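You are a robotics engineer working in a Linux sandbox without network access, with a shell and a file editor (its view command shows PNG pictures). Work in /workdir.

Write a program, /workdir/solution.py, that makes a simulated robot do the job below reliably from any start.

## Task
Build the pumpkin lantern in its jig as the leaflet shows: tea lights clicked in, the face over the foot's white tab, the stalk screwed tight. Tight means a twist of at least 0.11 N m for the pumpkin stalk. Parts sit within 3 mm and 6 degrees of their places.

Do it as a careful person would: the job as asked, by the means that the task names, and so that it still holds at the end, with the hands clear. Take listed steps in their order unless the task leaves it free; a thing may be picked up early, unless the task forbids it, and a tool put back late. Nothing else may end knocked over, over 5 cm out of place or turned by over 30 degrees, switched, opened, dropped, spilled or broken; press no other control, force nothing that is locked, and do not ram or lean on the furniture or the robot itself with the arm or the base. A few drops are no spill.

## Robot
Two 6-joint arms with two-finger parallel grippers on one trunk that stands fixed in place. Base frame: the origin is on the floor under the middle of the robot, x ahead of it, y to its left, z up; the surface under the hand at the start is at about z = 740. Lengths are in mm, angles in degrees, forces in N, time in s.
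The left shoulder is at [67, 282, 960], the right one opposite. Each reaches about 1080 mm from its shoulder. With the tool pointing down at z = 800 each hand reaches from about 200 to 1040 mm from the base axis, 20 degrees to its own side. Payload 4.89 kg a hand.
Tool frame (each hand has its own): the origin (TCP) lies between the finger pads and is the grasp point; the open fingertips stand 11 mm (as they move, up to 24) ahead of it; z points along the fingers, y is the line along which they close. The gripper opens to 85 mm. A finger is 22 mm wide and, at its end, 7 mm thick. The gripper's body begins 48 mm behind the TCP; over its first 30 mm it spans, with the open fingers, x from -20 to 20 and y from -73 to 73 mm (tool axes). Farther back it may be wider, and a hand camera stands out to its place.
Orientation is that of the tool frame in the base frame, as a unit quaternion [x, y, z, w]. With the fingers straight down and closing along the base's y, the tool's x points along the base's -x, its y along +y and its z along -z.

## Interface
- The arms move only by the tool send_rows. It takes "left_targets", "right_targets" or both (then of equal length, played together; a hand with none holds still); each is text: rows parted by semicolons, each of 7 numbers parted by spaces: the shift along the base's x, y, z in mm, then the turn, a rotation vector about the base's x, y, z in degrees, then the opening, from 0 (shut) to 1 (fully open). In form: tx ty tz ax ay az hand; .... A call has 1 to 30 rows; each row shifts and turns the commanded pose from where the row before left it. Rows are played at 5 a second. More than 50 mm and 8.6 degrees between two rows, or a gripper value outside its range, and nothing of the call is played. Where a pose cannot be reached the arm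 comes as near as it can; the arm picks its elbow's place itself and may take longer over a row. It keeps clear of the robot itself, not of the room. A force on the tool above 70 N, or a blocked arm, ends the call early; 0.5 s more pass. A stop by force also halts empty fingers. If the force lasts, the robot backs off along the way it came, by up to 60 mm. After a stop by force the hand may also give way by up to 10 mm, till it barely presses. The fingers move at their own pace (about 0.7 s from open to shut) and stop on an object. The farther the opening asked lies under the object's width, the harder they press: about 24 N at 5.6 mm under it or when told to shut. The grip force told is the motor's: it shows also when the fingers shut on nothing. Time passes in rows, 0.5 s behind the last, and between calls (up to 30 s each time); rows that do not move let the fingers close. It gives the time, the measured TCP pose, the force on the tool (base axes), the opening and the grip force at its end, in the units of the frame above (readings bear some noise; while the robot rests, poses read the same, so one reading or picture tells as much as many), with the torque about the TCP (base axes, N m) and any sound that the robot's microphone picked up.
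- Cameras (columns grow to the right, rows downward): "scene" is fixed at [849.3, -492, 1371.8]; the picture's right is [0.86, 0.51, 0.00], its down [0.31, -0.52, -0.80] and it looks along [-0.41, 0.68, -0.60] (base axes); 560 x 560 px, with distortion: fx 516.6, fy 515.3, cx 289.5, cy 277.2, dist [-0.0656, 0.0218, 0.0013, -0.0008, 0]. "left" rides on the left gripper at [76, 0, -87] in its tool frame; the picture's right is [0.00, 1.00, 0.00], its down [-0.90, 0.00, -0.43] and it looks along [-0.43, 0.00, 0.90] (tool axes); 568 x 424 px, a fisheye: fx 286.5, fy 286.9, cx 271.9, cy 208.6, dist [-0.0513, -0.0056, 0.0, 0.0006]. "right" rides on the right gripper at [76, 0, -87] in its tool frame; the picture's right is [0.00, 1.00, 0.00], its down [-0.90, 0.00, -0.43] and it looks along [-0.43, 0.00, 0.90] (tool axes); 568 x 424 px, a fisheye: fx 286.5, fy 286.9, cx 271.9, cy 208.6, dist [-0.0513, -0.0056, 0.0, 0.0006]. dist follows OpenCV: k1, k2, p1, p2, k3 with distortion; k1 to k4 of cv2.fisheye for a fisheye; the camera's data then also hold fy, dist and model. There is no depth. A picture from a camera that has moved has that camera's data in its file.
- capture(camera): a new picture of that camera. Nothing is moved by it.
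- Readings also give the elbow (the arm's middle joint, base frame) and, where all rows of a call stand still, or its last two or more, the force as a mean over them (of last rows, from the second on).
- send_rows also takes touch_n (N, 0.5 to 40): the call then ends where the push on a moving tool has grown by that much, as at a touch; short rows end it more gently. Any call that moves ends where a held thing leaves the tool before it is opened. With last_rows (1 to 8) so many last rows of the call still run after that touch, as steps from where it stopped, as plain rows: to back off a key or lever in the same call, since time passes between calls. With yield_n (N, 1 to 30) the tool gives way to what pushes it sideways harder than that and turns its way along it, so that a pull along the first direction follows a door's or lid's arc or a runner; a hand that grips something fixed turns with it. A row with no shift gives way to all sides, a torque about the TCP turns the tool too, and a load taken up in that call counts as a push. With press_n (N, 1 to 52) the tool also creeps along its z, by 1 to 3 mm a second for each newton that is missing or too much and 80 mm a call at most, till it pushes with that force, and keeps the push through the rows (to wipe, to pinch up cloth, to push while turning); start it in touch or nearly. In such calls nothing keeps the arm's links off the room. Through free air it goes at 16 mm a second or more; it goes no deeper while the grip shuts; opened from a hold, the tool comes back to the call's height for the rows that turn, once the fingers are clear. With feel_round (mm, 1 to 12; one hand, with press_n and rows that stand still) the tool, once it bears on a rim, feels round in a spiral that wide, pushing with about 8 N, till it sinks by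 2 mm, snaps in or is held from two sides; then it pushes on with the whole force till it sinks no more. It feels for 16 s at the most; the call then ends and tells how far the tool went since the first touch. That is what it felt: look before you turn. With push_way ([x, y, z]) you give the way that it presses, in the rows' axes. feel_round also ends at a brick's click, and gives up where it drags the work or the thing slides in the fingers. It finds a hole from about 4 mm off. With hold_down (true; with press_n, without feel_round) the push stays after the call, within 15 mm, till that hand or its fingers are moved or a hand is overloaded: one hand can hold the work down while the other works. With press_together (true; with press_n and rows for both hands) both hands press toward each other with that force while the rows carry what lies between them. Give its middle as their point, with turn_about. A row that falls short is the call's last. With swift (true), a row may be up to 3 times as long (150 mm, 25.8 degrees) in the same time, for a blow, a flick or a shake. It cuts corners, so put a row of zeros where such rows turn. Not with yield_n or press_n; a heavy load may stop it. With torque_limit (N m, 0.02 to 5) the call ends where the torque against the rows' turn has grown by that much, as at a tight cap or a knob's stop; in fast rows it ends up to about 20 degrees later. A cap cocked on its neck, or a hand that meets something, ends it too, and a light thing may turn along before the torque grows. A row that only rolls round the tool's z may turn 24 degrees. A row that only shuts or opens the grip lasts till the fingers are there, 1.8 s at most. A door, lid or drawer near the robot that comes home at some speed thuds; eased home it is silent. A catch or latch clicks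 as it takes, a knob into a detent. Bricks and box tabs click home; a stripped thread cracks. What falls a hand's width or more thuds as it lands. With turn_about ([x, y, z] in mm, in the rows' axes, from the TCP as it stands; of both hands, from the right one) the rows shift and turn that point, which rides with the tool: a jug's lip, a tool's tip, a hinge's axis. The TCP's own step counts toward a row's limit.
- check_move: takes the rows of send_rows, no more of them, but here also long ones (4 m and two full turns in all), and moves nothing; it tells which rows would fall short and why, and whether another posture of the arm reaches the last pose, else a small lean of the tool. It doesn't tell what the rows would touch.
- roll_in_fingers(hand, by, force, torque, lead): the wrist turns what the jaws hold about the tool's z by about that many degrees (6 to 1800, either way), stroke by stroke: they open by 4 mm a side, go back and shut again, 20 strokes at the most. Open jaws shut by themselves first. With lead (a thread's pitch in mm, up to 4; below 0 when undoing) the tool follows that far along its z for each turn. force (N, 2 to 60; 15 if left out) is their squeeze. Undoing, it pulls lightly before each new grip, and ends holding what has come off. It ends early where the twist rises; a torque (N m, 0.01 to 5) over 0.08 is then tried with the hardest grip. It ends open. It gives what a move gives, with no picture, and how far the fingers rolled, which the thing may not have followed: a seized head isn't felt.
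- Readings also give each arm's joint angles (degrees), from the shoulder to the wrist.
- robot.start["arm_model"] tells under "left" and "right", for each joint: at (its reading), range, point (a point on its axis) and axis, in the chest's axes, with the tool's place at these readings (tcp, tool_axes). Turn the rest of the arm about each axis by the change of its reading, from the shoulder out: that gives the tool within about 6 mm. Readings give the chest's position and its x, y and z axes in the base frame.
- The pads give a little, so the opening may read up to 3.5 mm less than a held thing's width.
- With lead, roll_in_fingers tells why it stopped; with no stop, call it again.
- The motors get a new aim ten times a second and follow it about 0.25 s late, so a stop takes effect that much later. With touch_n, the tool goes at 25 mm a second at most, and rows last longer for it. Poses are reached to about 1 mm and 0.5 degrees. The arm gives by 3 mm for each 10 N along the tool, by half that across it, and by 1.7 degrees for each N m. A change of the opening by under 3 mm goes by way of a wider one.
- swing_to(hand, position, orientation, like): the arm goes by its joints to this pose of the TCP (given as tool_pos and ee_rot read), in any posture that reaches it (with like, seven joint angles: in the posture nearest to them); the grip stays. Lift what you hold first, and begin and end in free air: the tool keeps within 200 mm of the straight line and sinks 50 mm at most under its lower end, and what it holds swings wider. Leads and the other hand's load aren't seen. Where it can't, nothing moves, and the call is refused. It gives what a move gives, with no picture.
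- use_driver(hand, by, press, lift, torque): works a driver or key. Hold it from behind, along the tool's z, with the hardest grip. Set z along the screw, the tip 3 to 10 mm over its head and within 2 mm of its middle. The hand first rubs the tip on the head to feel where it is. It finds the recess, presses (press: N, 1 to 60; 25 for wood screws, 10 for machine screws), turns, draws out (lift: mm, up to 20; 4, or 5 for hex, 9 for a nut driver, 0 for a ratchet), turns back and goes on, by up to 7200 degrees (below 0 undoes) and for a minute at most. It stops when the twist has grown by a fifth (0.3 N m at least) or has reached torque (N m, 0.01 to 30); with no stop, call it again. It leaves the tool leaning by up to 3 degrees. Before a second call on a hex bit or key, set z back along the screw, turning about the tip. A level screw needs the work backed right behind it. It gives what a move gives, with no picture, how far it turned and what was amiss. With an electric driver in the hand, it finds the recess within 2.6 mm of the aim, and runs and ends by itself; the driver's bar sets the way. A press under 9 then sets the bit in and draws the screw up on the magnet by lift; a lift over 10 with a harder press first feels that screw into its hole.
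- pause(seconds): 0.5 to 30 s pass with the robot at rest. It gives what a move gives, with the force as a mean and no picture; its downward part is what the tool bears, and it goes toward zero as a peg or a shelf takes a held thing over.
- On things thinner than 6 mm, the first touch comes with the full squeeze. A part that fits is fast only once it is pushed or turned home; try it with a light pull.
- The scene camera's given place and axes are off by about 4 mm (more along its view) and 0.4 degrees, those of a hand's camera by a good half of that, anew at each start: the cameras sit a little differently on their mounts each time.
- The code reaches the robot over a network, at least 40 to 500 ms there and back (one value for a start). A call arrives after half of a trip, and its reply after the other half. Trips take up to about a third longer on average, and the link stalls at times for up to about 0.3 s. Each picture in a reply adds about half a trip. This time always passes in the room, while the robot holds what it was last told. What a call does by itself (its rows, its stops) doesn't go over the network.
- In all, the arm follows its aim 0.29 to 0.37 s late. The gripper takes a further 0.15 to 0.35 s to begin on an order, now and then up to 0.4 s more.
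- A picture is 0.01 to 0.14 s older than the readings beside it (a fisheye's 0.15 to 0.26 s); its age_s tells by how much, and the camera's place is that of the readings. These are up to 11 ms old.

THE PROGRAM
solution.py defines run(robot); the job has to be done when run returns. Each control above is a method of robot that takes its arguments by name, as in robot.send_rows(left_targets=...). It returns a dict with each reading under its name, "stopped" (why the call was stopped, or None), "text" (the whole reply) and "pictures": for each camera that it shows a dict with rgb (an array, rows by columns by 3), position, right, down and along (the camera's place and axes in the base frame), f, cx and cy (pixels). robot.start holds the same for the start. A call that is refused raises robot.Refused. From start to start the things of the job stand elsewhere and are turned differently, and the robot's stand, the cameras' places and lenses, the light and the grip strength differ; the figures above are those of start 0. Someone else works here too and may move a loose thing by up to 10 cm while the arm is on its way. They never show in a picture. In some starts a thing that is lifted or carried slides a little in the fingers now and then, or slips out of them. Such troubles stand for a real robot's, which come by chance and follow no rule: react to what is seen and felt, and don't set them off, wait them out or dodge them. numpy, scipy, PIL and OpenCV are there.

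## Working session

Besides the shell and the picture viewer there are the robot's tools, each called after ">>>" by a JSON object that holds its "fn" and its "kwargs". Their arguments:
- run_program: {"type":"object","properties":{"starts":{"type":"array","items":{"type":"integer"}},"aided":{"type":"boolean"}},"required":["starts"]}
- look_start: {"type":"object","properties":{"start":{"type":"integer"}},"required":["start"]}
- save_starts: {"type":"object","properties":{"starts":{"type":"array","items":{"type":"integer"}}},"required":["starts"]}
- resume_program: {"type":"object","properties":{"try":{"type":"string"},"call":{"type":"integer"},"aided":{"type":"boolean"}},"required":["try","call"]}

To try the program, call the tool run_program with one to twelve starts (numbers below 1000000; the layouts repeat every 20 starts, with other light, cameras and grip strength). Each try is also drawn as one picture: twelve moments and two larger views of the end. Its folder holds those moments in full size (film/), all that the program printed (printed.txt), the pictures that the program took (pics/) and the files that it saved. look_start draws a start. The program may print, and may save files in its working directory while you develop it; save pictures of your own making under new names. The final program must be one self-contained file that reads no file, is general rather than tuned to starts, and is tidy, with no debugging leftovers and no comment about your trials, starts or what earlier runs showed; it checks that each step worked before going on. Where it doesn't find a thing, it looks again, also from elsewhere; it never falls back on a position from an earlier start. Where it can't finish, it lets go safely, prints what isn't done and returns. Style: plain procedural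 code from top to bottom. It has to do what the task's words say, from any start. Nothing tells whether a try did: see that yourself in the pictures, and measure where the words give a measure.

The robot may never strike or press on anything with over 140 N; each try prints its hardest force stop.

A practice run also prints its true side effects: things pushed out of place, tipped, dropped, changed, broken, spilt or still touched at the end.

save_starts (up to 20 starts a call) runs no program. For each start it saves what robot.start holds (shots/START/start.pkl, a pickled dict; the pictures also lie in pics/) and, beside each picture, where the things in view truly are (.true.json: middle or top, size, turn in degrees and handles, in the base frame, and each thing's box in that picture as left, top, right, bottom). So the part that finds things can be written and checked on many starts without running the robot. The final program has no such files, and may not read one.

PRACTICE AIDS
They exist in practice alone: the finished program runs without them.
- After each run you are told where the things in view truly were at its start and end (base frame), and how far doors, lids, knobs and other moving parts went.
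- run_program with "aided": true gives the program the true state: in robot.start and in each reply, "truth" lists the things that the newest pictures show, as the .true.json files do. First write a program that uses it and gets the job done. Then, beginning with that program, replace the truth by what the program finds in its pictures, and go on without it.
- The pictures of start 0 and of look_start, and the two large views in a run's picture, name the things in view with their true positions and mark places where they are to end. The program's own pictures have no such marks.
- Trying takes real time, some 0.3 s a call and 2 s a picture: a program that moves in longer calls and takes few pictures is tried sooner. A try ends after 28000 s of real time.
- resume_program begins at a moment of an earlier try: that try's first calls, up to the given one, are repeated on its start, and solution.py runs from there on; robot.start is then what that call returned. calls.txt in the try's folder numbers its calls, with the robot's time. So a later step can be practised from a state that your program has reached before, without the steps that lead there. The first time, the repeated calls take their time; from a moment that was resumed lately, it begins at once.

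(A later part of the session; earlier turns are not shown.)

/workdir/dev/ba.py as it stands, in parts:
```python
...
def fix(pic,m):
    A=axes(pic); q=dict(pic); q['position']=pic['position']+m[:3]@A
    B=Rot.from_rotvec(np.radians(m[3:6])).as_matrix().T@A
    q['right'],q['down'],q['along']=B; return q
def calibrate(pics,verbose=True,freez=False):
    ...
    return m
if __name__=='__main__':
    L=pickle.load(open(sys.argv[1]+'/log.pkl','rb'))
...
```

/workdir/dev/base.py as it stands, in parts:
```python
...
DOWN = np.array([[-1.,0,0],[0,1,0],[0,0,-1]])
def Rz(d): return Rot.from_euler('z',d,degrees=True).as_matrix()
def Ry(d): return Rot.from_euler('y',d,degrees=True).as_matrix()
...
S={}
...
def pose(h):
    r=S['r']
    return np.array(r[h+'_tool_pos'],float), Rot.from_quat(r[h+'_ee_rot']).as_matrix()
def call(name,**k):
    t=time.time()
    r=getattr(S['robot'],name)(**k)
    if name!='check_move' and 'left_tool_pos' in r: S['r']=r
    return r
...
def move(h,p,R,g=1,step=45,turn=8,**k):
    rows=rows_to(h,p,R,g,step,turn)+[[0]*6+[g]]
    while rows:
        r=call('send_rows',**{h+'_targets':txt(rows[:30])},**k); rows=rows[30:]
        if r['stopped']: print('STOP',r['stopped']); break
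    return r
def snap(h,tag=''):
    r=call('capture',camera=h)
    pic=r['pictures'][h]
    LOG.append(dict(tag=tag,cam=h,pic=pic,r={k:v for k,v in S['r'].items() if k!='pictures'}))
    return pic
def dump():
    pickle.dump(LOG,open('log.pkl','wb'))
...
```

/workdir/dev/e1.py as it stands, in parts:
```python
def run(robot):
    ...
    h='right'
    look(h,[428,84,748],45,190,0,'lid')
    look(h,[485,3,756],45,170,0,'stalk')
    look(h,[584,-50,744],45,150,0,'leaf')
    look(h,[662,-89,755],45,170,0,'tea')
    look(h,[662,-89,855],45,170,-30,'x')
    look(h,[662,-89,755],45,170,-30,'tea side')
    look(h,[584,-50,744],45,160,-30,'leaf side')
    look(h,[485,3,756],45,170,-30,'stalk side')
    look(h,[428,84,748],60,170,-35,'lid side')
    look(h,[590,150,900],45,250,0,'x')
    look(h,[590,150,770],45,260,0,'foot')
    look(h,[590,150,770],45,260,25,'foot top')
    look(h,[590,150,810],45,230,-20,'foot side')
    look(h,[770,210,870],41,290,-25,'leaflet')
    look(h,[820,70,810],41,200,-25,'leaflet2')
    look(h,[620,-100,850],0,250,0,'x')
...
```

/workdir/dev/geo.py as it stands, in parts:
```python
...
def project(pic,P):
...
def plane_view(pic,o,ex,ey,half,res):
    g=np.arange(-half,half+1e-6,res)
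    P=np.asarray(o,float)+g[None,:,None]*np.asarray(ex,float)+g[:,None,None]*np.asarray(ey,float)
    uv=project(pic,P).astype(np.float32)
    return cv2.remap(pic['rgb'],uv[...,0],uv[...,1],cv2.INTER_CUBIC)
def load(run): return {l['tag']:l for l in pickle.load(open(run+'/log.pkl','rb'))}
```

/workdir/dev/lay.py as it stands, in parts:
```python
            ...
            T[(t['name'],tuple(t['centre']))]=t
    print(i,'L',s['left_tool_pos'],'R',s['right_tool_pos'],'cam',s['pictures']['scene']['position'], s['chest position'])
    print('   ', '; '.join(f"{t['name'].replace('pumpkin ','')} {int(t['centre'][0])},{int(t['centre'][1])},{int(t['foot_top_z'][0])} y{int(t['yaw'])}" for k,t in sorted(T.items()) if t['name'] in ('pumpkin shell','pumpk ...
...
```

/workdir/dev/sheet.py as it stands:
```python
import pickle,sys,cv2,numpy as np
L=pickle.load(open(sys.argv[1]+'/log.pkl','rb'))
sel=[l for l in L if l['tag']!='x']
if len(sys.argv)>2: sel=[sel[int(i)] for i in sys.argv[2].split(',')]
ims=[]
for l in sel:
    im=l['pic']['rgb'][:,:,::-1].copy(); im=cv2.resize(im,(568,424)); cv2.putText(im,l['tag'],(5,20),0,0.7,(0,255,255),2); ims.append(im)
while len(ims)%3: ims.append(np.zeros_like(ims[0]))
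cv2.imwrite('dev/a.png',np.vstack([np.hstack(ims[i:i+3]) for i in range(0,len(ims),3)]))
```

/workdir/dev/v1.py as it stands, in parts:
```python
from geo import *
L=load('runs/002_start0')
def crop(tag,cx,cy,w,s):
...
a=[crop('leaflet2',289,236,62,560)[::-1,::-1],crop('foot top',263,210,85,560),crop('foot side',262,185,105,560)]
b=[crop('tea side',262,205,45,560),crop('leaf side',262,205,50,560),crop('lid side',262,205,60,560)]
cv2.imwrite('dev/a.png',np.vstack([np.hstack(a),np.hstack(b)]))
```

View /workdir/dev/a.png

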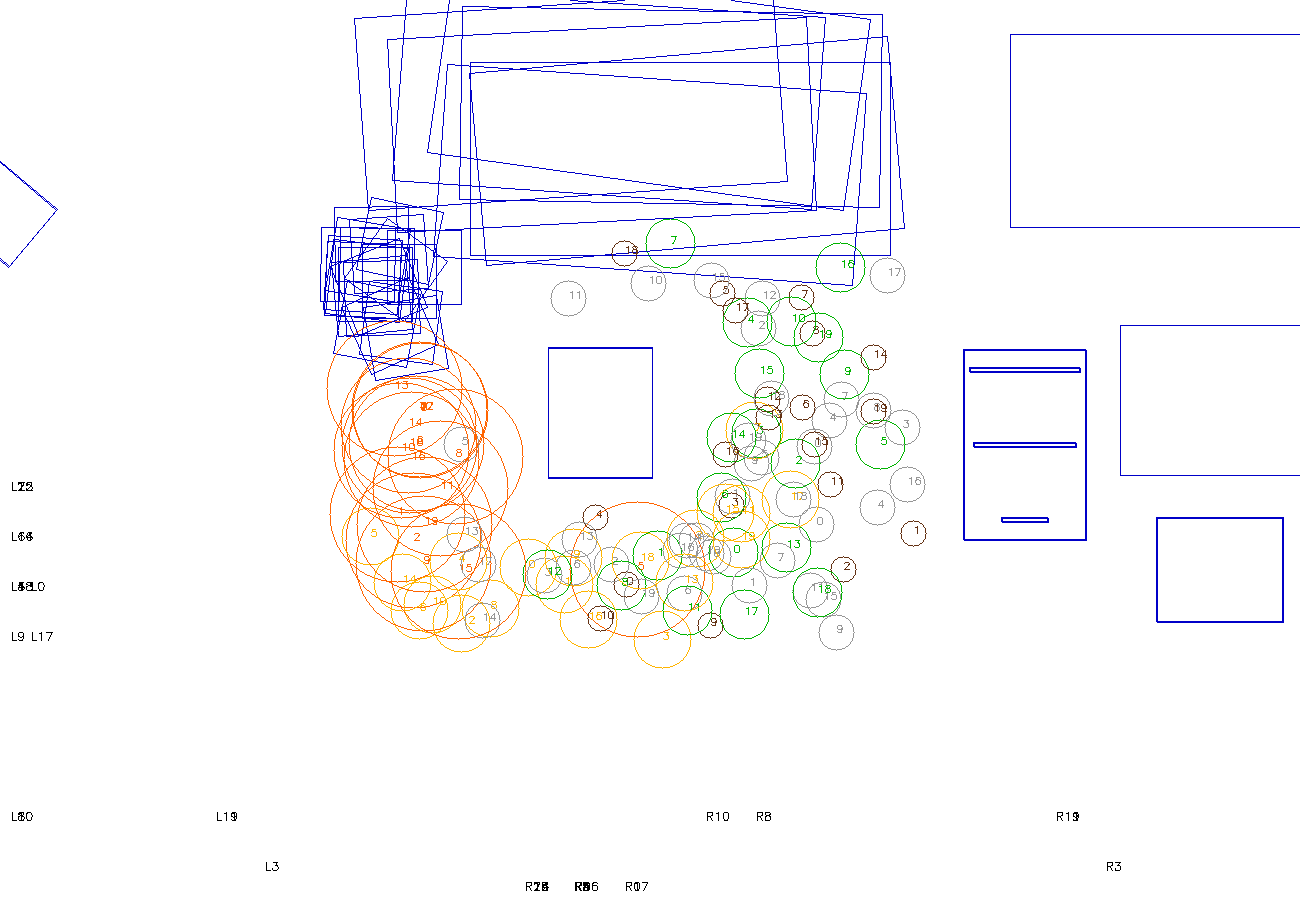

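```bash
cd /workdir; cat > dev/e2.py <<'E'
def settle(h,p,R,g=1):
    move(h,p,R,g)
    e0=pose(h)[0]-p
    r=move(h,p,R,g)
    print('   settle',np.round(e0,2),np.round(pose(h)[0]-p,2),np.round(Rot.from_matrix(pose(h)[1]@R.T).as_rotvec(degrees=True),2))
def look2(h,target,yaw,dist,tilt=0,tag=''):
    R=Rz(yaw)@Ry(tilt)@DOWN
    cam=np.array([76,0,-87.]); al=np.array([-.43,0,.9026])
    p=np.array(target)-R@(cam+al*dist)
    settle(h,p,R)
    print(tag,np.round(p),S['r'][h+'_joint angles'])
    return snap(h,tag)
def run(robot):
    S['robot']=robot; S['r']=robot.start
    move('left',[330,300,1100],DOWN); r=move('left',[330,300,1400],DOWN); print(r['left_joint angles'],r['left_elbow'])
    h='right'
    sc=robot.start['pictures']['scene']
    z=sc['down']; x=-sc['right']; R=np.array([x,np.cross(z,x),z]).T; R=Rot.from_matrix(R).as_matrix()
    p=sc['position']+sc['along']*420+z*110
    move(h,p,R); snap('scene','side open')
    move(h,p,R,36/85); call('pause',seconds=1); snap('scene','side 36'); snap(h,'g36')
    R2=R@Rz(-90)
    move(h,p,R2,36/85); snap('scene','front 36')
    move(h,p,R2,0); call('pause',seconds=1);snap('scene','front 0'); snap(h,'g0')
    move(h,p,R2,1); call('pause',seconds=1); snap('scene','front 85'); snap(h,'g85')
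    move(h,[600,50,1000],Rz(45)@DOWN)
    for yaw in (45,0,-45,-90,-45,45,90,135,180):
        look2(h,[597,152,760],yaw,270,0,f'c{yaw}')
    move(h,[600,150,960],Rz(45)@DOWN)
    for yaw,t in ((45,-20),(90,-20),(0,-20),(45,15)):
        look2(h,[597,152,760],yaw,260,t,f't{yaw}_{t}')
    for yaw in (90,45,0):
        look2(h,[463,272,790],yaw,230,0,f'shell{yaw}')
    move(h,[430,200,950],Rz(75)@DOWN)
    look2(h,[463,272,790],75,230,-30,f'shell side')
    dump()
E
cat dev/base.py dev/e2.py > solution.py
```

```text
(no output)
```

>>> {"fn": "run_program", "kwargs": {"starts": [0], "aided": true}}

```text
start 0: the program ran to its end; ended at 98 s after 72 calls; force stops 0; side effects: none; picture: runs/003_start0/film.png
truly, at the start (base frame, mm): pumpkin shell middle [463.0, 272.0, 786.0], turned -10.0 degrees; pumpkin lid middle [428.0, 84.0, 748.0], turned 122.0 degrees; leaf collar middle [584.0, -50.0, 744.0], turned 114.0 degrees; tea light middle [662.0, -89.0, 759.0], turned -173.0 degrees; tea light middle [716.0, -33.0, 759.0], turned 58.0 degrees; pumpkin stalk middle [485.0, 3.0, 756.0], turned -135.0 degrees; ball of twine middle [522.0, 418.0, 776.0], turned -46.0 degrees; ghost middle [813.0, -233.0, 778.0], turned -45.0 degrees; lantern foot middle [588.0, 143.0, 811.0], turned -45.0 degrees; house side middle [866.0, -180.0, 779.0], turned -45.0 degrees; leaflet middle [792.0, 275.0, 873.0], turned -49.0 degrees; door gable middle [919.0, -127.0, 811.0], turned -45.0 degrees; slotted block middle [866.0, -180.0, 748.0], turned -45.0 degrees
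truly, at the end (base frame, mm): pumpkin shell middle [463.0, 272.0, 786.0], turned -10.0 degrees; pumpkin lid middle [428.0, 84.0, 748.0], turned 122.0 degrees; leaf collar middle [584.0, -50.0, 744.0], turned 114.0 degrees; tea light middle [662.0, -89.0, 759.0], turned -173.0 degrees; tea light middle [716.0, -33.0, 759.0], turned 58.0 degrees; pumpkin stalk middle [485.0, 3.0, 756.0], turned -135.0 degrees; lantern foot middle [588.0, 143.0, 811.0], turned -45.0 degrees; ball of twine middle [522.0, 418.0, 776.0], turned -46.0 degrees; leaflet middle [792.0, 275.0, 873.0], turned -49.0 degrees
[-3.2, -16.1, 0.0, 61.4, 45.3, 90.0, -3.2] [-56.2, 407.7, 1367.7]
   settle [ 1.35 -0.25 -1.8 ] [ 0.25 -0.45  0.5 ] [ 0.15 -0.06 -0.08]
c45 [569. 124. 917.] [36.5, 38.3, 0.0, 71.8, 110.3, 90.0, -8.4]
   settle [ 0.8  0.6 -0.7] [-0.4  0.   0.5] [-0.23 -0.11  0.11]
c0 [557. 152. 917.] [38.9, 40.2, 0.0, 68.4, 108.6, 90.3, 38.9]
   settle [-0.25 -0.35 -0.4 ] [0.25 0.05 0.5 ] [-0.03 -0.36 -0.18]
c-45 [569. 180. 917.] [40.0, 44.4, 0.0, 61.2, 105.8, 90.3, 85.1]
   settle [ 0.  -0.4 -0. ] [-0.1 -0.3  0.1] [0.   0.   0.32]
c-90 [597. 192. 917.] [39.2, 48.8, 0.0, 53.2, 102.0, 90.0, 129.0]
   settle [ 0.15 -0.05 -0.1 ] [ 0.15 -0.05  0.1 ] [ 0.11 -0.04 -0.18]
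c-45 [569. 180. 917.] [39.9, 44.4, 0.0, 61.1, 105.6, 90.0, 85.1]
   settle [-0.25 -0.55 -0.4 ] [ 0.25 -0.05 -0.6 ] [ 0.11  0.04 -0.08]
c45 [569. 124. 917.] [36.5, 38.4, 0.0, 71.6, 110.2, 89.9, -8.4]
   settle [0.1 1.7 0.8] [-0.2 -0.1  0.6] [-0.24 -0.08  0.4 ]
c90 [597. 112. 917.] [34.6, 40.0, 0.0, 68.7, 108.6, 90.3, -55.8]
   settle [ 0.05 -0.75 -0.  ] [ 0.35  0.35 -0.4 ] [ 0.17 -0.19 -0.28]
c135 [625. 124. 917.] [34.0, 44.0, 0.0, 62.0, 106.2, 89.9, -100.6]
   settle [0.5 1.3 0.2] [-0.5 -0.7  0.5] [ 0.11  0.11 -0.11]
c180 [637. 152. 917.] [35.2, 48.3, 0.0, 54.0, 102.4, 89.9, -144.7]
   settle [ 1.3   2.   -1.63] [0.2  0.3  0.47] [-0.07  0.27  0.14]
t45_-20 [537.  92. 887.] [34.7, 29.2, 0.0, 100.3, 149.0, 86.3, -9.8]
   settle [-0.9  -2.05  1.27] [ 0.    0.55 -0.83] [ 0.28 -0.11  0.15]
t90_-20 [597.  68. 887.] [25.5, 33.4, 0.0, 90.4, 132.9, 71.8, -63.2]
   settle [ 0.85 -0.7   0.47] [-0.35 -0.3  -0.73] [-0.11  0.19 -0.02]
t0_-20 [513. 152. 887.] [45.8, 35.2, 0.0, 88.5, 137.8, 104.2, 44.0]
   settle [0.03 1.23 0.29] [-0.67 -0.17  0.49] [-0.02 -0.19  0.23]
t45_15 [600. 155. 912.] [37.7, 55.8, 0.0, 38.1, 79.2, 92.1, -7.3]
   settle [0.1 0.5 0.7] [ 1.  -0.6 -0.4] [0.   0.   0.16]
shell90 [463. 249. 911.] [49.0, 43.9, 0.0, 63.0, 106.8, 90.0, -41.1]
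   settle [-1.61  0.09 -0.3 ] [ 0.29 -0.11 -0.3 ] [0.12 0.3  0.03]
shell45 [447. 256. 911.] [50.2, 43.5, 0.0, 63.6, 107.0, 89.7, 5.1]
   settle [ 0.7 -0.5  0.9] [ 0.3  0.3 -1. ] [ 0.11 -0.34  0.11]
shell0 [440. 272. 911.] [51.5, 45.1, 0.0, 61.0, 106.4, 90.2, 51.4]
   settle [-1.06 -0.4  -0.79] [0.04 0.1  0.41] [-0.29  0.37  0.28]
shell side [442. 195. 883.] [42.1, 31.6, 0.0, 102.1, 159.0, 74.1, -29.6]
```

```bash
cd /workdir; cat > dev/v2.py <<'E'
from geo import *
from ba import *
LL=pickle.load(open('runs/003_start0/log.pkl','rb'))
pics=[l['pic'] for l in LL if l['cam']=='right' and l['tag'][0] in 'cts']
m=calibrate(pics); calibrate(pics,freez=True)
L=load('runs/003_start0')
ims=[]
for tag,ax in (('side 36',0),('front 36',1),('front 85',1)):
    l=L[tag]; R=Rot.from_quat(l['r']['right_ee_rot']).as_matrix(); p=np.array(l['r']['right_tool_pos'])
    im=plane_view(l['pic'],p-R[:,2]*80,R[:,ax]*(-1 if R[:,ax]@l['pic']['right']<0 else 1),R[:,2],125,0.4)[:,:,::-1]
    im=(255*(im/255.)**0.6).astype(np.uint8).copy()
    for v in range(-120,121,20):
        c=int((v+125)/0.4); cv2.line(im,(c,0),(c,8),(0,255,255)); cv2.putText(im,str(v),(c-12,20),0,0.35,(0,255,255))
        cv2.line(im,(0,c),(8,c),(0,255,255)); cv2.putText(im,str(v-80),(10,c+4),0,0.35,(0,255,255))
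        for w in range(-120,121,20): cv2.circle(im,(c,int((w+125)/0.4)),1,(0,255,255),-1)
    ims.append(im)
cv2.imwrite('dev/a.png',np.hstack(ims))
E
python3 dev/v2.py
```

```text
mount [ 4.16 -0.74  0.47 -0.2   0.34  0.15  0.  ] n 8255 med 0.192
0 669 [-0.07 -0.21] [0.24 0.21]
1 529 [-0.02  0.22] [0.25 0.26]
2 605 [-0.01 -0.25] [0.24 0.23]
3 473 [0.05 0.25] [0.25 0.29]
4 589 [ 0.04 -0.02] [0.28 0.25]
5 677 [-0.04  0.11] [0.25 0.23]
6 615 [0.01 0.05] [0.25 0.28]
7 482 [ 0.01 -0.05] [0.25 0.28]
8 530 [-0.07  0.09] [0.3  0.25]
9 470 [0.33 0.28] [0.27 0.21]
10 414 [ 0.07 -0.02] [0.22 0.26]
11 344 [0.31 0.06] [0.26 0.29]
12 610 [-0.21 -0.18] [0.23 0.23]
13 334 [ 0.2  -0.21] [0.25 0.23]
14 375 [-0.18  0.1 ] [0.25 0.26]
15 317 [-0.16  0.  ] [0.25 0.27]
16 215 [0.12 0.04] [0.33 0.22]
mount [ 4.11 -0.24 -0.03 -0.17  0.34  0.15  0.71] n 8253 med 0.17
0 669 [-0.05 -0.2 ] [0.22 0.21]
1 529 [0.01 0.2 ] [0.21 0.25]
2 604 [-0.02 -0.27] [0.23 0.23]
3 472 [0.04 0.24] [0.22 0.3 ]
4 589 [ 0.04 -0.05] [0.27 0.24]
5 677 [-0.01  0.13] [0.22 0.22]
6 614 [-0.    0.08] [0.24 0.26]
7 483 [-0.02 -0.04] [0.23 0.28]
8 530 [-0.08  0.07] [0.28 0.24]
9 469 [0.18 0.12] [0.24 0.22]
10 413 [ 0.09 -0.24] [0.19 0.24]
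11 345 [0.11 0.04] [0.25 0.29]
12 610 [-0.07 -0.02] [0.21 0.23]
13 334 [ 0.15 -0.09] [0.23 0.23]
14 376 [-0.16  0.17] [0.22 0.26]
15 317 [-0.13  0.02] [0.23 0.26]
16 215 [ 0.03 -0.24] [0.3 0.2]
```

View /workdir/dev/a.png

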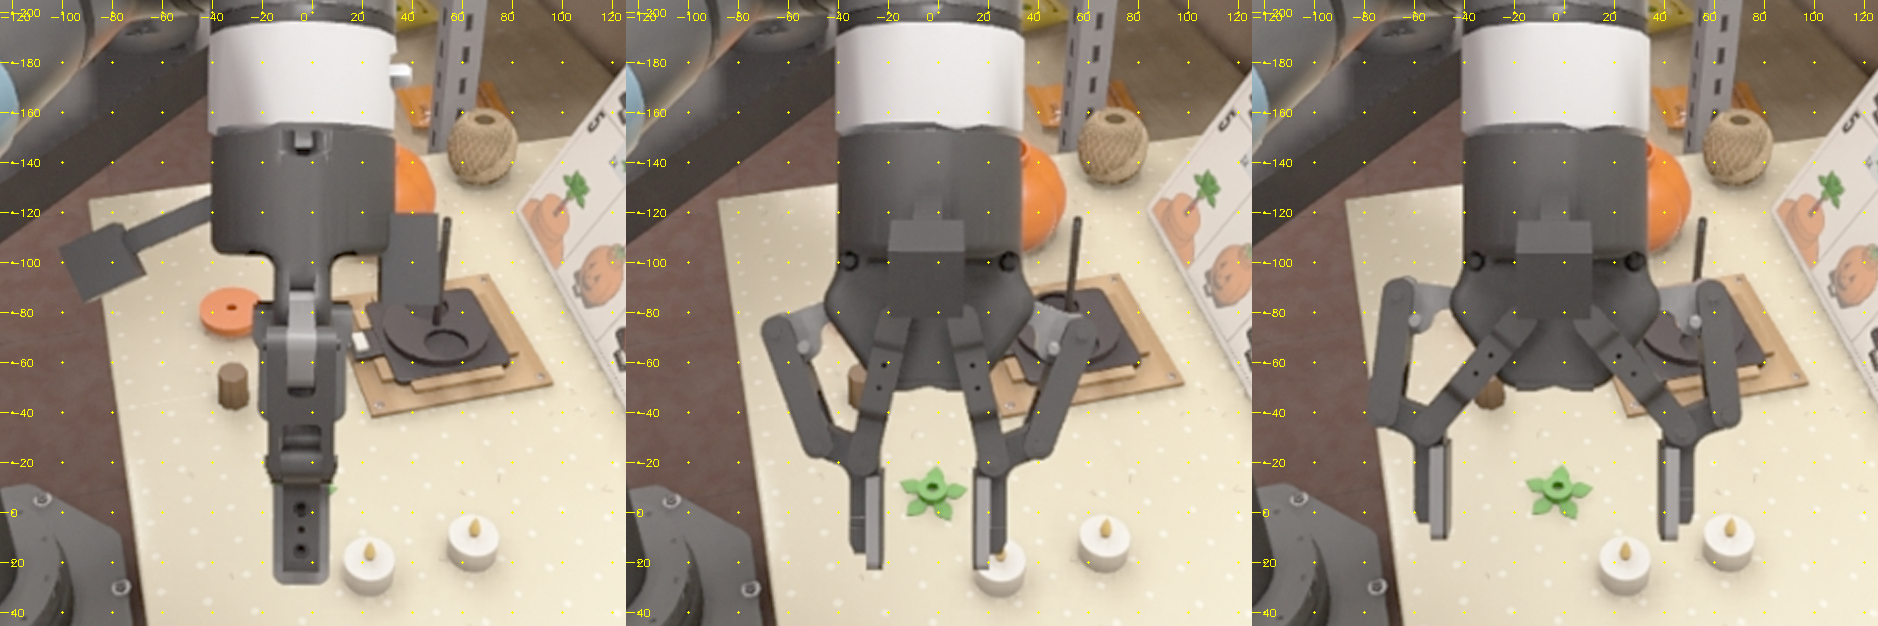

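```bash
cd /workdir
cat > dev/v3.py <<'E'
from geo import *
from ba import *
L=load('runs/003_start0')
m=np.array([4.11,-0.24,-0.03,-0.17,0.34,0.15])
ex=np.array([1,-1,0])/2**.5; ey=np.array([1,1,0])/2**.5; ez=np.array([0,0,1.])
def grid(im,half,res,ox=0,oy=0,st=10,sy=-1):
    im=im[:,:,::-1]; im=(255*(im/255.)**0.65).astype(np.uint8).copy()
    for v in range(-int(half)//st*st+st,int(half)+1,st):
        c=int(round((v+half)/res)); cv2.putText(im,str(v+ox),(c-10,12),0,0.35,(0,255,255)); cv2.putText(im,str(sy*v+oy),(0,c+4),0,0.35,(0,255,255))
        for w in range(-int(half)//st*st+st,int(half)+1,st): cv2.circle(im,(c,int(round((w+half)/res))),1,(0,255,255),-1)
    return im
if __name__=='__main__':
    ims=[]
    for tag,z in (('t45_15',746),('c45',755),('c135',755),('t45_-20',761)):
        ims.append(grid(plane_view(fix(L[tag]['pic'],m),[597.2,152.2,z],ex,-ey,90,0.25),90,0.25))
    cv2.imwrite('dev/a.png',np.vstack([np.hstack(ims[:2]),np.hstack(ims[2:])]))
E
python3 dev/v3.py
```

```text
(no output)
```

View /workdir/dev/a.png

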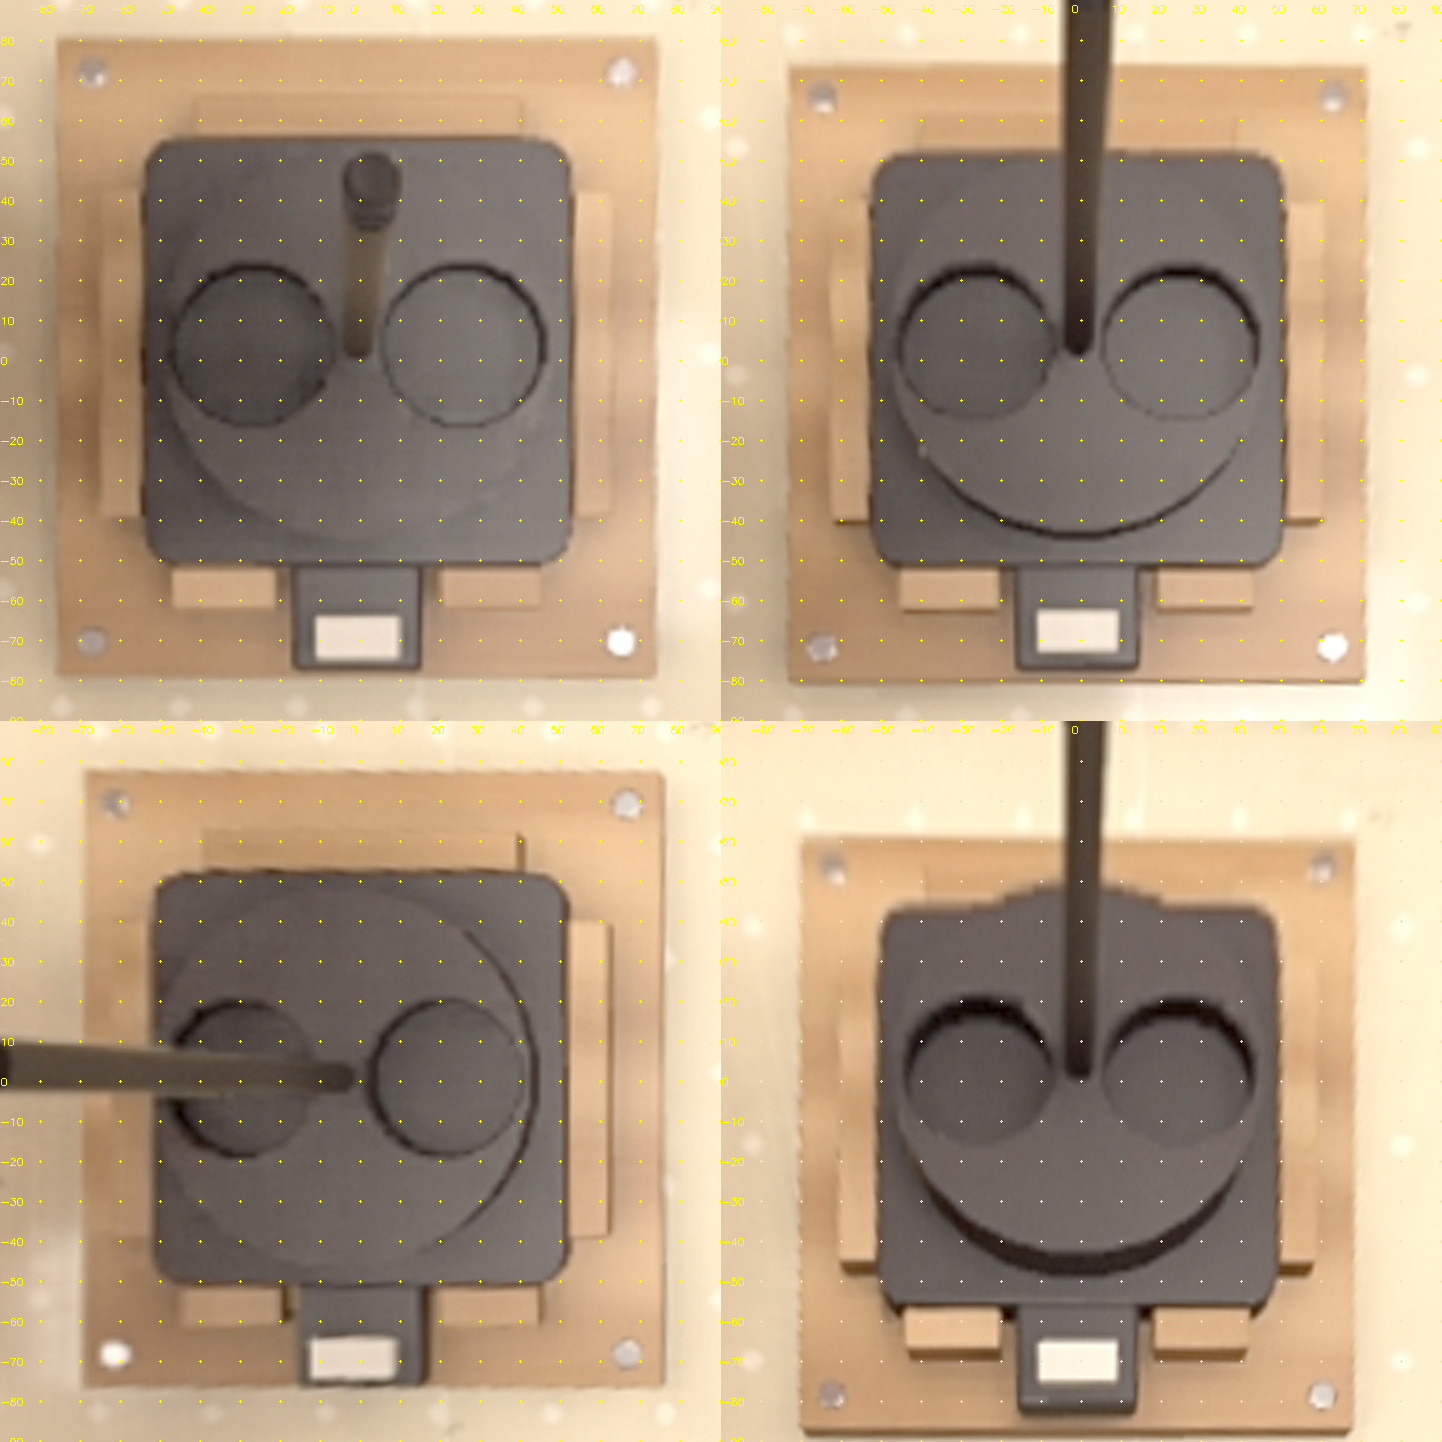

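```bash
cd /workdir; cat > dev/fit0.py <<'E'
from geo import *
from ba import fix
from scipy.optimize import least_squares
from scipy.spatial.transform import Rotation as Rot
from scipy import ndimage as ndi
def Rz(d): return Rot.from_euler('z',d,degrees=True).as_matrix()
def seg(a,b,n):
    a,b=np.array(a,float),np.array(b,float); t=np.linspace(0,1,n)[:,None]
    return a+t*(b-a), np.tile((b-a)/np.linalg.norm(b-a),(n,1))
def arc(r,z,ph,c=(0,0)):
    return np.stack([c[0]+r*np.cos(ph),c[1]+r*np.sin(ph),z+0*ph],1), np.stack([-np.sin(ph),np.cos(ph),0*ph],1)
def measure(pic,img,P,T,sign,reach):
    uv=project(pic,P); t=project(pic,P+0.1*T)-uv; t/=np.linalg.norm(t,axis=1,keepdims=True); n=np.stack([-t[:,1],t[:,0]],1)
    s=np.arange(-reach-1,reach+1.01,0.25)
    q=uv[:,None,None,:]+s[None,:,None,None]*n[:,None,None,:]+np.array([-1,0,1.])[None,None,:,None]*t[:,None,None,:]
    v=ndi.map_coordinates(img,[q[...,1],q[...,0]],order=1,mode='nearest').mean(2)
    g=ndi.gaussian_filter1d(v,3,axis=1,order=1)*4*np.reshape(sign,(-1,1))
    k=np.argmax(g[:,4:-4],1)+4; i=np.arange(len(P))
    a,b,c=g[i,k-1],g[i,k],g[i,k+1]
    ok=(b>=a)&(b>=c)&(b>3)
    d=s[k]+0.25*0.5*(a-c)/np.minimum(a-2*b+c,-1e-6)
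    return uv+d[:,None]*n,n,ok
def solve(pics,model,x0,prior,reaches=(4,2,1.5),draw=None):
    # model(x,i) -> pic, list of (P,T,chan,sign)
    x=np.array(x0,float)
    for reach in reaches:
        M=[]; x1=x.copy()
        for i in range(len(pics)):
            pic,E=model(x,x1,i)
            M.append([measure(pic,pics[i]['rgb'].astype(np.float32)@np.array(ch,np.float32),P,T,sg,reach) for P,T,ch,sg in E])
        def res(x):
            out=[]
            for i in range(len(pics)):
                pic,E=model(x,x1,i)
                for (P,T,ch,sg),(q,n,ok) in zip(E,M[i]):
                    out.append((((project(pic,P)-q)*n).sum(1)+x[-1]*sg)[ok])
            return np.concatenate(out+[(x-x0)/prior])
        s=least_squares(res,x,loss='cauchy',f_scale=0.3,x_scale=1.0); x=s.x
    print('n',len(s.fun),'med',np.median(np.abs(s.fun)).round(3),'inl',(np.abs(s.fun)<0.5).mean().round(2))
    if draw:
        ims=[]
        for i in draw:
            pic,E=model(x,x,i); U=np.vstack([project(pic,e[0]) for e in E if len(e[0])]); c=(U.min(0)+U.max(0))/2; w=(U.max(0)-U.min(0)).max()/2+8; k=280/w
            im=cv2.warpAffine(pic['rgb'][:,:,::-1],np.array([[k,0,280-k*c[0]],[0,k,280-k*c[1]]]),(560,560),flags=cv2.INTER_CUBIC)
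            for u in U: cv2.circle(im,tuple(np.round((u-c)*k+280).astype(int)),1,(255,0,0),-1)
            ims.append(im)
        cv2.imwrite('dev/a.png',np.hstack(ims))
    return x
E
cat > dev/m1.py <<'E'
from fit0 import *
LL=pickle.load(open('runs/003_start0/log.pkl','rb'))
pics=[l['pic'] for l in LL if l['cam']=='right' and l['tag'][0] in 'ct']
names='m0 m1 m2 m3 m4 m5 x y yaw bx by bdx bdy bz pw pz lx ly0 ly1 lz pr ptx pty ptz sx sr sz dr dz bias'.split()
x0=np.array([4.11,-0.24,-0.03,-0.17,0.34,0.15,597.3,153,-45, 75,80,0,0,746, 52,756, 10.5,-74,-63,760, 4,0,0,876, 25.5,19,762,45.5,762, 0])
G=[1/3]*3; B=[0,0,1]; R_=[1,0,0]
def model(x,x1,i):
    p=dict(zip(names,x)); pic=fix(pics[i],x[:6]); R=Rz(p['yaw']); o=np.array([p['x'],p['y'],0])
    C=Rz(x1[8]).T@(pics[i]['position']-np.array([x1[6],x1[7],0]))
    E=[]
    for k in range(4):
        Q=Rz(90*k); a,b=(p['bx'],p['by']) if k%2==0 else (p['by'],p['bx']); c=Q.T@C
        if c[0]<70:
            P,T=seg([a,-b+5,p['bz']],[a,b-5,p['bz']],30); E.append((P@Q.T+[p['bdx'],p['bdy'],0],T@Q.T,B,1))
        if c[0]<52:
            for y0,y1 in ((-42,-22),(22,42)):
                P,T=seg([p['pw'],y0,p['pz']],[p['pw'],y1,p['pz']],10); E.append((P@Q.T,T@Q.T,R_,1))
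    c=[(p['lx'],p['ly0']),(p['lx'],p['ly1']),(-p['lx'],p['ly1']),(-p['lx'],p['ly0'])]
    for k in range(4):
        a,b=np.array(c[k]+(p['lz'],)),np.array(c[(k+1)%4]+(p['lz'],)); P,T=seg(a+(b-a)*.2,b+(a-b)*.2,8); E.append((P,T,G,-1))
    az=np.arctan2(C[1],C[0]); D=np.hypot(C[0],C[1])
    if D>90:
        for sgn in (1,-1):
            ph=az+sgn*np.arccos(4/D); u=np.array([np.cos(ph),np.sin(ph),0])*p['pr']
            P,T=seg(u+[p['ptx']*.5,p['pty']*.5,825],u+[p['ptx'],p['pty'],862],20); E.append((P,-T*sgn,G,1))
        P,T=arc(p['pr']-.5,p['ptz'],az+np.pi+np.linspace(-.6,.6,5),(p['ptx'],p['pty'])); E.append((P,T,G,1))
        for s in (1,-1):
            P,T=arc(p['sr'],p['sz'],az+np.pi+np.linspace(-.9,.9,14),(s*p['sx'],0)); E.append((P,T,G,1))
        P,T=arc(p['dr'],p['dz'],az+np.linspace(-.7,.7,20)); E.append((P,T,G,-1))
    return pic,[(P@R.T+o,T@R.T,ch,sg) for P,T,ch,sg in E]
pr=np.full(len(x0),5.)
x=solve(pics,model,x0,pr,draw=[0,7,9])
print({n:round(float(v),2) for n,v in zip(names,x)})
E
time python3 dev/m1.py
```

```text
n 2827 med 0.159 inl 0.93
{'m0': 4.18, 'm1': 0.39, 'm2': 1.7, 'm3': -0.07, 'm4': 0.32, 'm5': 0.38, 'x': 597.16, 'y': 153.21, 'yaw': -45.29, 'bx': 74.91, 'by': 79.83, 'bdx': -0.19, 'bdy': 0.05, 'bz': 746.34, 'pw': 52.67, 'pz': 753.69, 'lx': 9.67, 'ly0': -73.16, 'ly1': -63.78, 'lz': 758.48, 'pr': 5.81, 'ptx': -0.1, 'pty': -0.18, 'ptz': 874.31, 'sx': 24.78, 'sr': 20.08, 'sz': 761.44, 'dr': 44.9, 'dz': 763.46, 'bias': -0.27}
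real	1m3.115s
user	1m5.548s
sys	0m0.282s
```

View /workdir/dev/a.png

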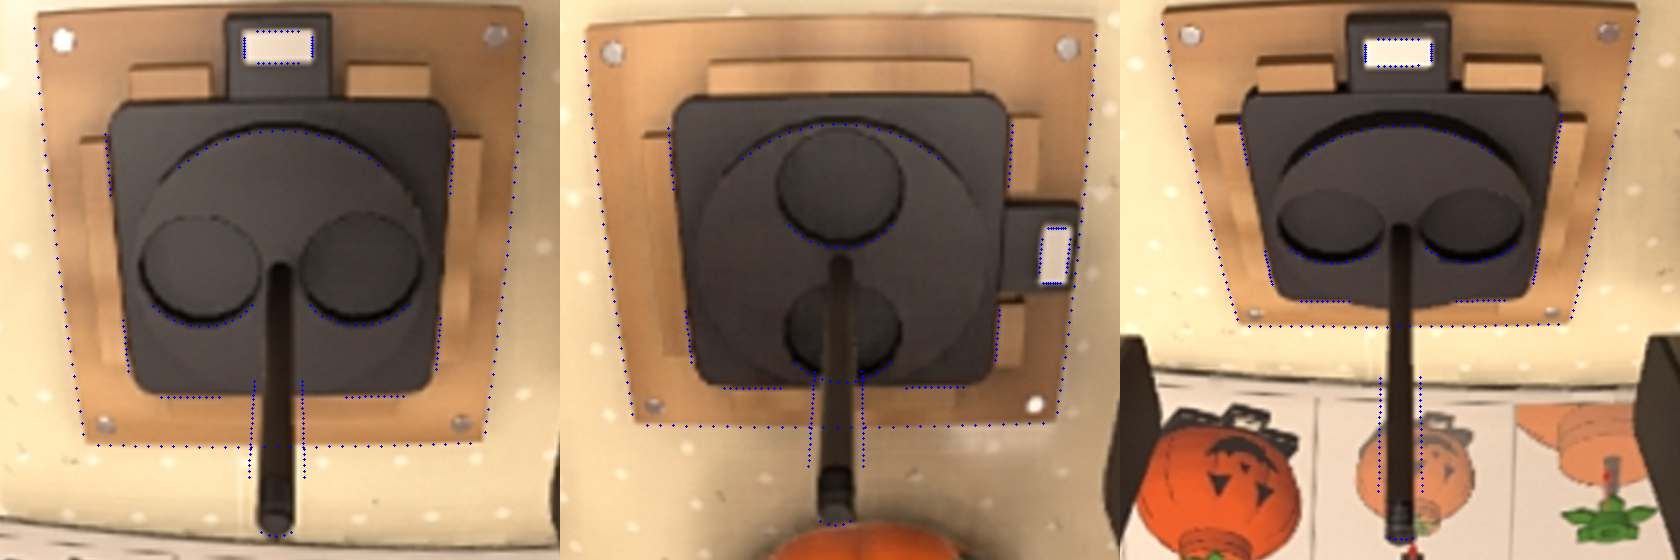

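```bash
cd /workdir; sed -i 's/E.append((P,-T\*sgn,G,1))/E.append((P,T*sgn,G,1))/' dev/m1.py; export OMP_NUM_THREADS=1; python3 - <<'E'
import sys; sys.path.insert(0,'dev')
from fit0 import *
L=load('runs/003_start0')
im=L['c45']['pic']['rgb']
print(im[158:166,244:284:1,1][2]); print(im[148:172,263,1]); print(im[262,250:275,1]); print(im[215,192:222,0])
E
python3 dev/m1.py
```

```text
[79 81 79 77 79 81 80 76 73 67 58 51 44 40 32 24 21 20 20 20 20 19 18 18
 19 21 20 19 20 27 30 33 35 40 47 51 53 56 57 58]
[79 80 79 68 53 52 74 73 72 72 72 43 20 25 59 71 74 75 73 73 73 73 72 72]
[145 145 145 144 144 146 145 146 147 111  72  44  40  38  35  35  32  31
  29  30  61 105 149 148 145]
[246 238 216 194 191 191 192 191 190 188 185 184 187 195 199 198 199 199
 197 197 191 137  97  82  86  84  89  90  83  61]
n 3207 med 0.154 inl 0.93
{'m0': 3.5, 'm1': -0.13, 'm2': 2.32, 'm3': -0.16, 'm4': 0.46, 'm5': 0.18, 'x': 597.17, 'y': 153.21, 'yaw': -45.05, 'bx': 74.4, 'by': 79.3, 'bdx': -0.19, 'bdy': 0.05, 'bz': 746.17, 'pw': 52.23, 'pz': 753.47, 'lx': 9.98, 'ly0': -73.36, 'ly1': -63.32, 'lz': 758.36, 'pr': 3.63, 'ptx': -0.09, 'pty': -0.07, 'ptz': 876.01, 'sx': 24.73, 'sr': 19.72, 'sz': 761.2, 'dr': 45.15, 'dz': 763.26, 'bias': 0.1}
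```

View /workdir/dev/a.png

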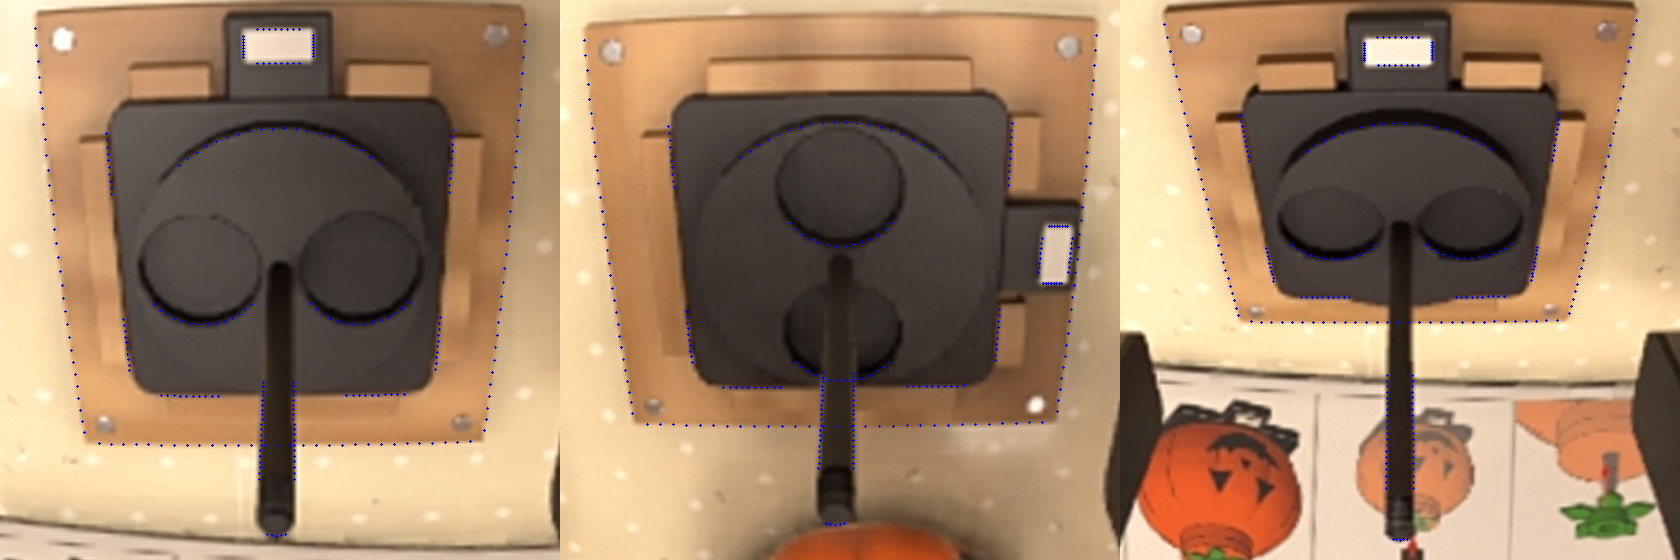

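```bash
cd /workdir; cat > dev/m2.py <<'E'
from fit0 import *
import sys
m=np.array([4.11,-0.24,-0.03,-0.17,0.34,0.15])
L=load('runs/002_start0'); L3=load('runs/003_start0')
G=[1/3]*3; B=[0,0,1]; R_=[1,0,0]; Z=740.5
def go(name,pics,names,x0,edges,draw):
    pics=[fix(p,m) for p in pics]; names=names.split()+['bias']; x0=np.array(x0+[0.])
    def model(x,x1,i):
        p=dict(zip(names,x)); C=pics[i]['position']-np.array([x1[0],x1[1],Z]); az=np.arctan2(C[1],C[0])
        return pics[i],[(P+[x[0],x[1],Z],T,ch,sg) for (P,T),ch,sg in edges(p,az,C)]
    pr=np.full(len(x0),5.); pr[-1]=0.01
    x=solve(pics,model,x0,pr,reaches=(4,3,2,1.5),draw=draw); print(name,{n:round(float(v),2) for n,v in zip(names,x)})
    return cv2.imread('dev/a.png')
ls=np.linspace; out=[]
def lid(p,az,C): return [(arc(p['r'],p['h'],az+np.pi+ls(-1.7,1.7,40)),B,1),(arc(p['r0'],p['h0'],az+ls(-1.2,1.2,30)),R_,-1),(arc(p['rh'],p['h'],az+ls(0,6.2,20)),R_,1),(arc(p['r'],p['h'],az+ls(-1.2,1.2,30)),R_,-1)]
def lid(p,az,C): return [(arc(p['r'],p['h'],az+np.pi+ls(-1.7,1.7,40)),B,1),(arc(p['r0'],p['h0'],az+ls(-1.2,1.2,30)),B,1),(arc(p['rh'],p['h'],az+ls(0,6.2,20)),R_,1),(arc(p['r'],p['h'],az+ls(-1.2,1.2,30)),R_,-1)]
out.append(go('lid',[L[t]['pic'] for t in ('lid','lid side','stalk','stalk side')],'x y r h r0 h0 rh',[428,85,29,15,29,5,4.5],lid,[1]))
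def side(r,z0,z1,az,C,n=8):
    o=[]
    for s in (1,-1):
        ph=az+s*np.arccos(r/np.hypot(C[0],C[1])); u=np.array([np.cos(ph),np.sin(ph),0])*r
        P,T=seg(u+[0,0,z0],u+[0,0,z1],n); o.append((P,T*s))
    return o
def tea(p,az,C): return [(arc(p['r'],p['h'],az+ls(-1.3,1.3,30)),B,-1),(arc(p['r'],p['h'],az+np.pi+ls(.5,1.5,10)),B,-1),(arc(p['r'],p['h'],az+np.pi-ls(.5,1.5,10)),B,-1)]+[(e,B,1) for e in side(p['r'],4,16,az,C)]+[(e,B,1) for e in side(p['fr'],25,28,az,C,4)]
out.append(go('tea',[L[t]['pic'] for t in ('tea','tea side')],'x y r h fr',[662,-88,18,20,4],tea,[1]))
def leaf(p,az,C): return [(arc(p['r'],p['h'],az+ls(-1.2,1.2,30)),[0,1,0],-1),(arc(p['rh'],p['h'],az+ls(0,6.2,20)),[0,1,0],1)]
out.append(go('leaf',[L[t]['pic'] for t in ('leaf','leaf side','tea','tea side')],'x y r h rh',[584,-49,11.5,9,4.7],leaf,[1]))
def stalk(p,az,C): return [(arc(p['rt'],p['h'],az+np.pi+ls(-1.4,1.4,30)),R_,1),(arc(p['r'],0,az+ls(-1.3,1.3,30)),R_,1)]+[(e,R_,1) for e in side(p['r'],3,10,az,C)]+[(e,R_,1) for e in side(p['rt'],22,29,az,C)]
out.append(go('stalk',[L[t]['pic'] for t in ('stalk','stalk side','leaf','leaf side','lid side')],'x y r rt h',[485,4,12.5,12,32],stalk,[1]))
def shell(p,az,C): return [(arc(p['ri'],p['h'],az+ls(0,6.2,60)),R_,1),(arc(p['r'],p['h'],az+ls(-1.2,1.2,30)),R_,-1)]
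out.append(go('shell',[L3[t]['pic'] for t in ('shell0','shell45','shell90','shell side')],'x y r ri h',[463,273,29,25,93],shell,[1,3]))
cv2.imwrite('dev/a.png',np.vstack([np.hstack(out[:3]),np.hstack(out[3:])]))
E
OMP_NUM_THREADS=1 python3 dev/m2.py
```

```text
n 486 med 0.15 inl 0.88
lid {'x': 427.41, 'y': 85.19, 'r': 28.95, 'h': 15.23, 'r0': 28.39, 'h0': 4.72, 'rh': 4.47, 'bias': -0.0}
n 135 med 0.273 inl 0.73
tea {'x': 661.53, 'y': -87.37, 'r': 17.76, 'h': 19.73, 'fr': 3.96, 'bias': 0.0}
n 206 med 0.203 inl 0.89
leaf {'x': 584.54, 'y': -50.69, 'r': 10.96, 'h': 9.16, 'rh': 4.63, 'bias': -0.0}
n 466 med 0.328 inl 0.7
stalk {'x': 484.61, 'y': 3.9, 'r': 12.75, 'rt': 12.16, 'h': 31.76, 'bias': 0.0}
n 366 med 0.124 inl 0.97
shell {'x': 462.69, 'y': 273.65, 'r': 28.8, 'ri': 26.2, 'h': 93.35, 'bias': -0.49}
```

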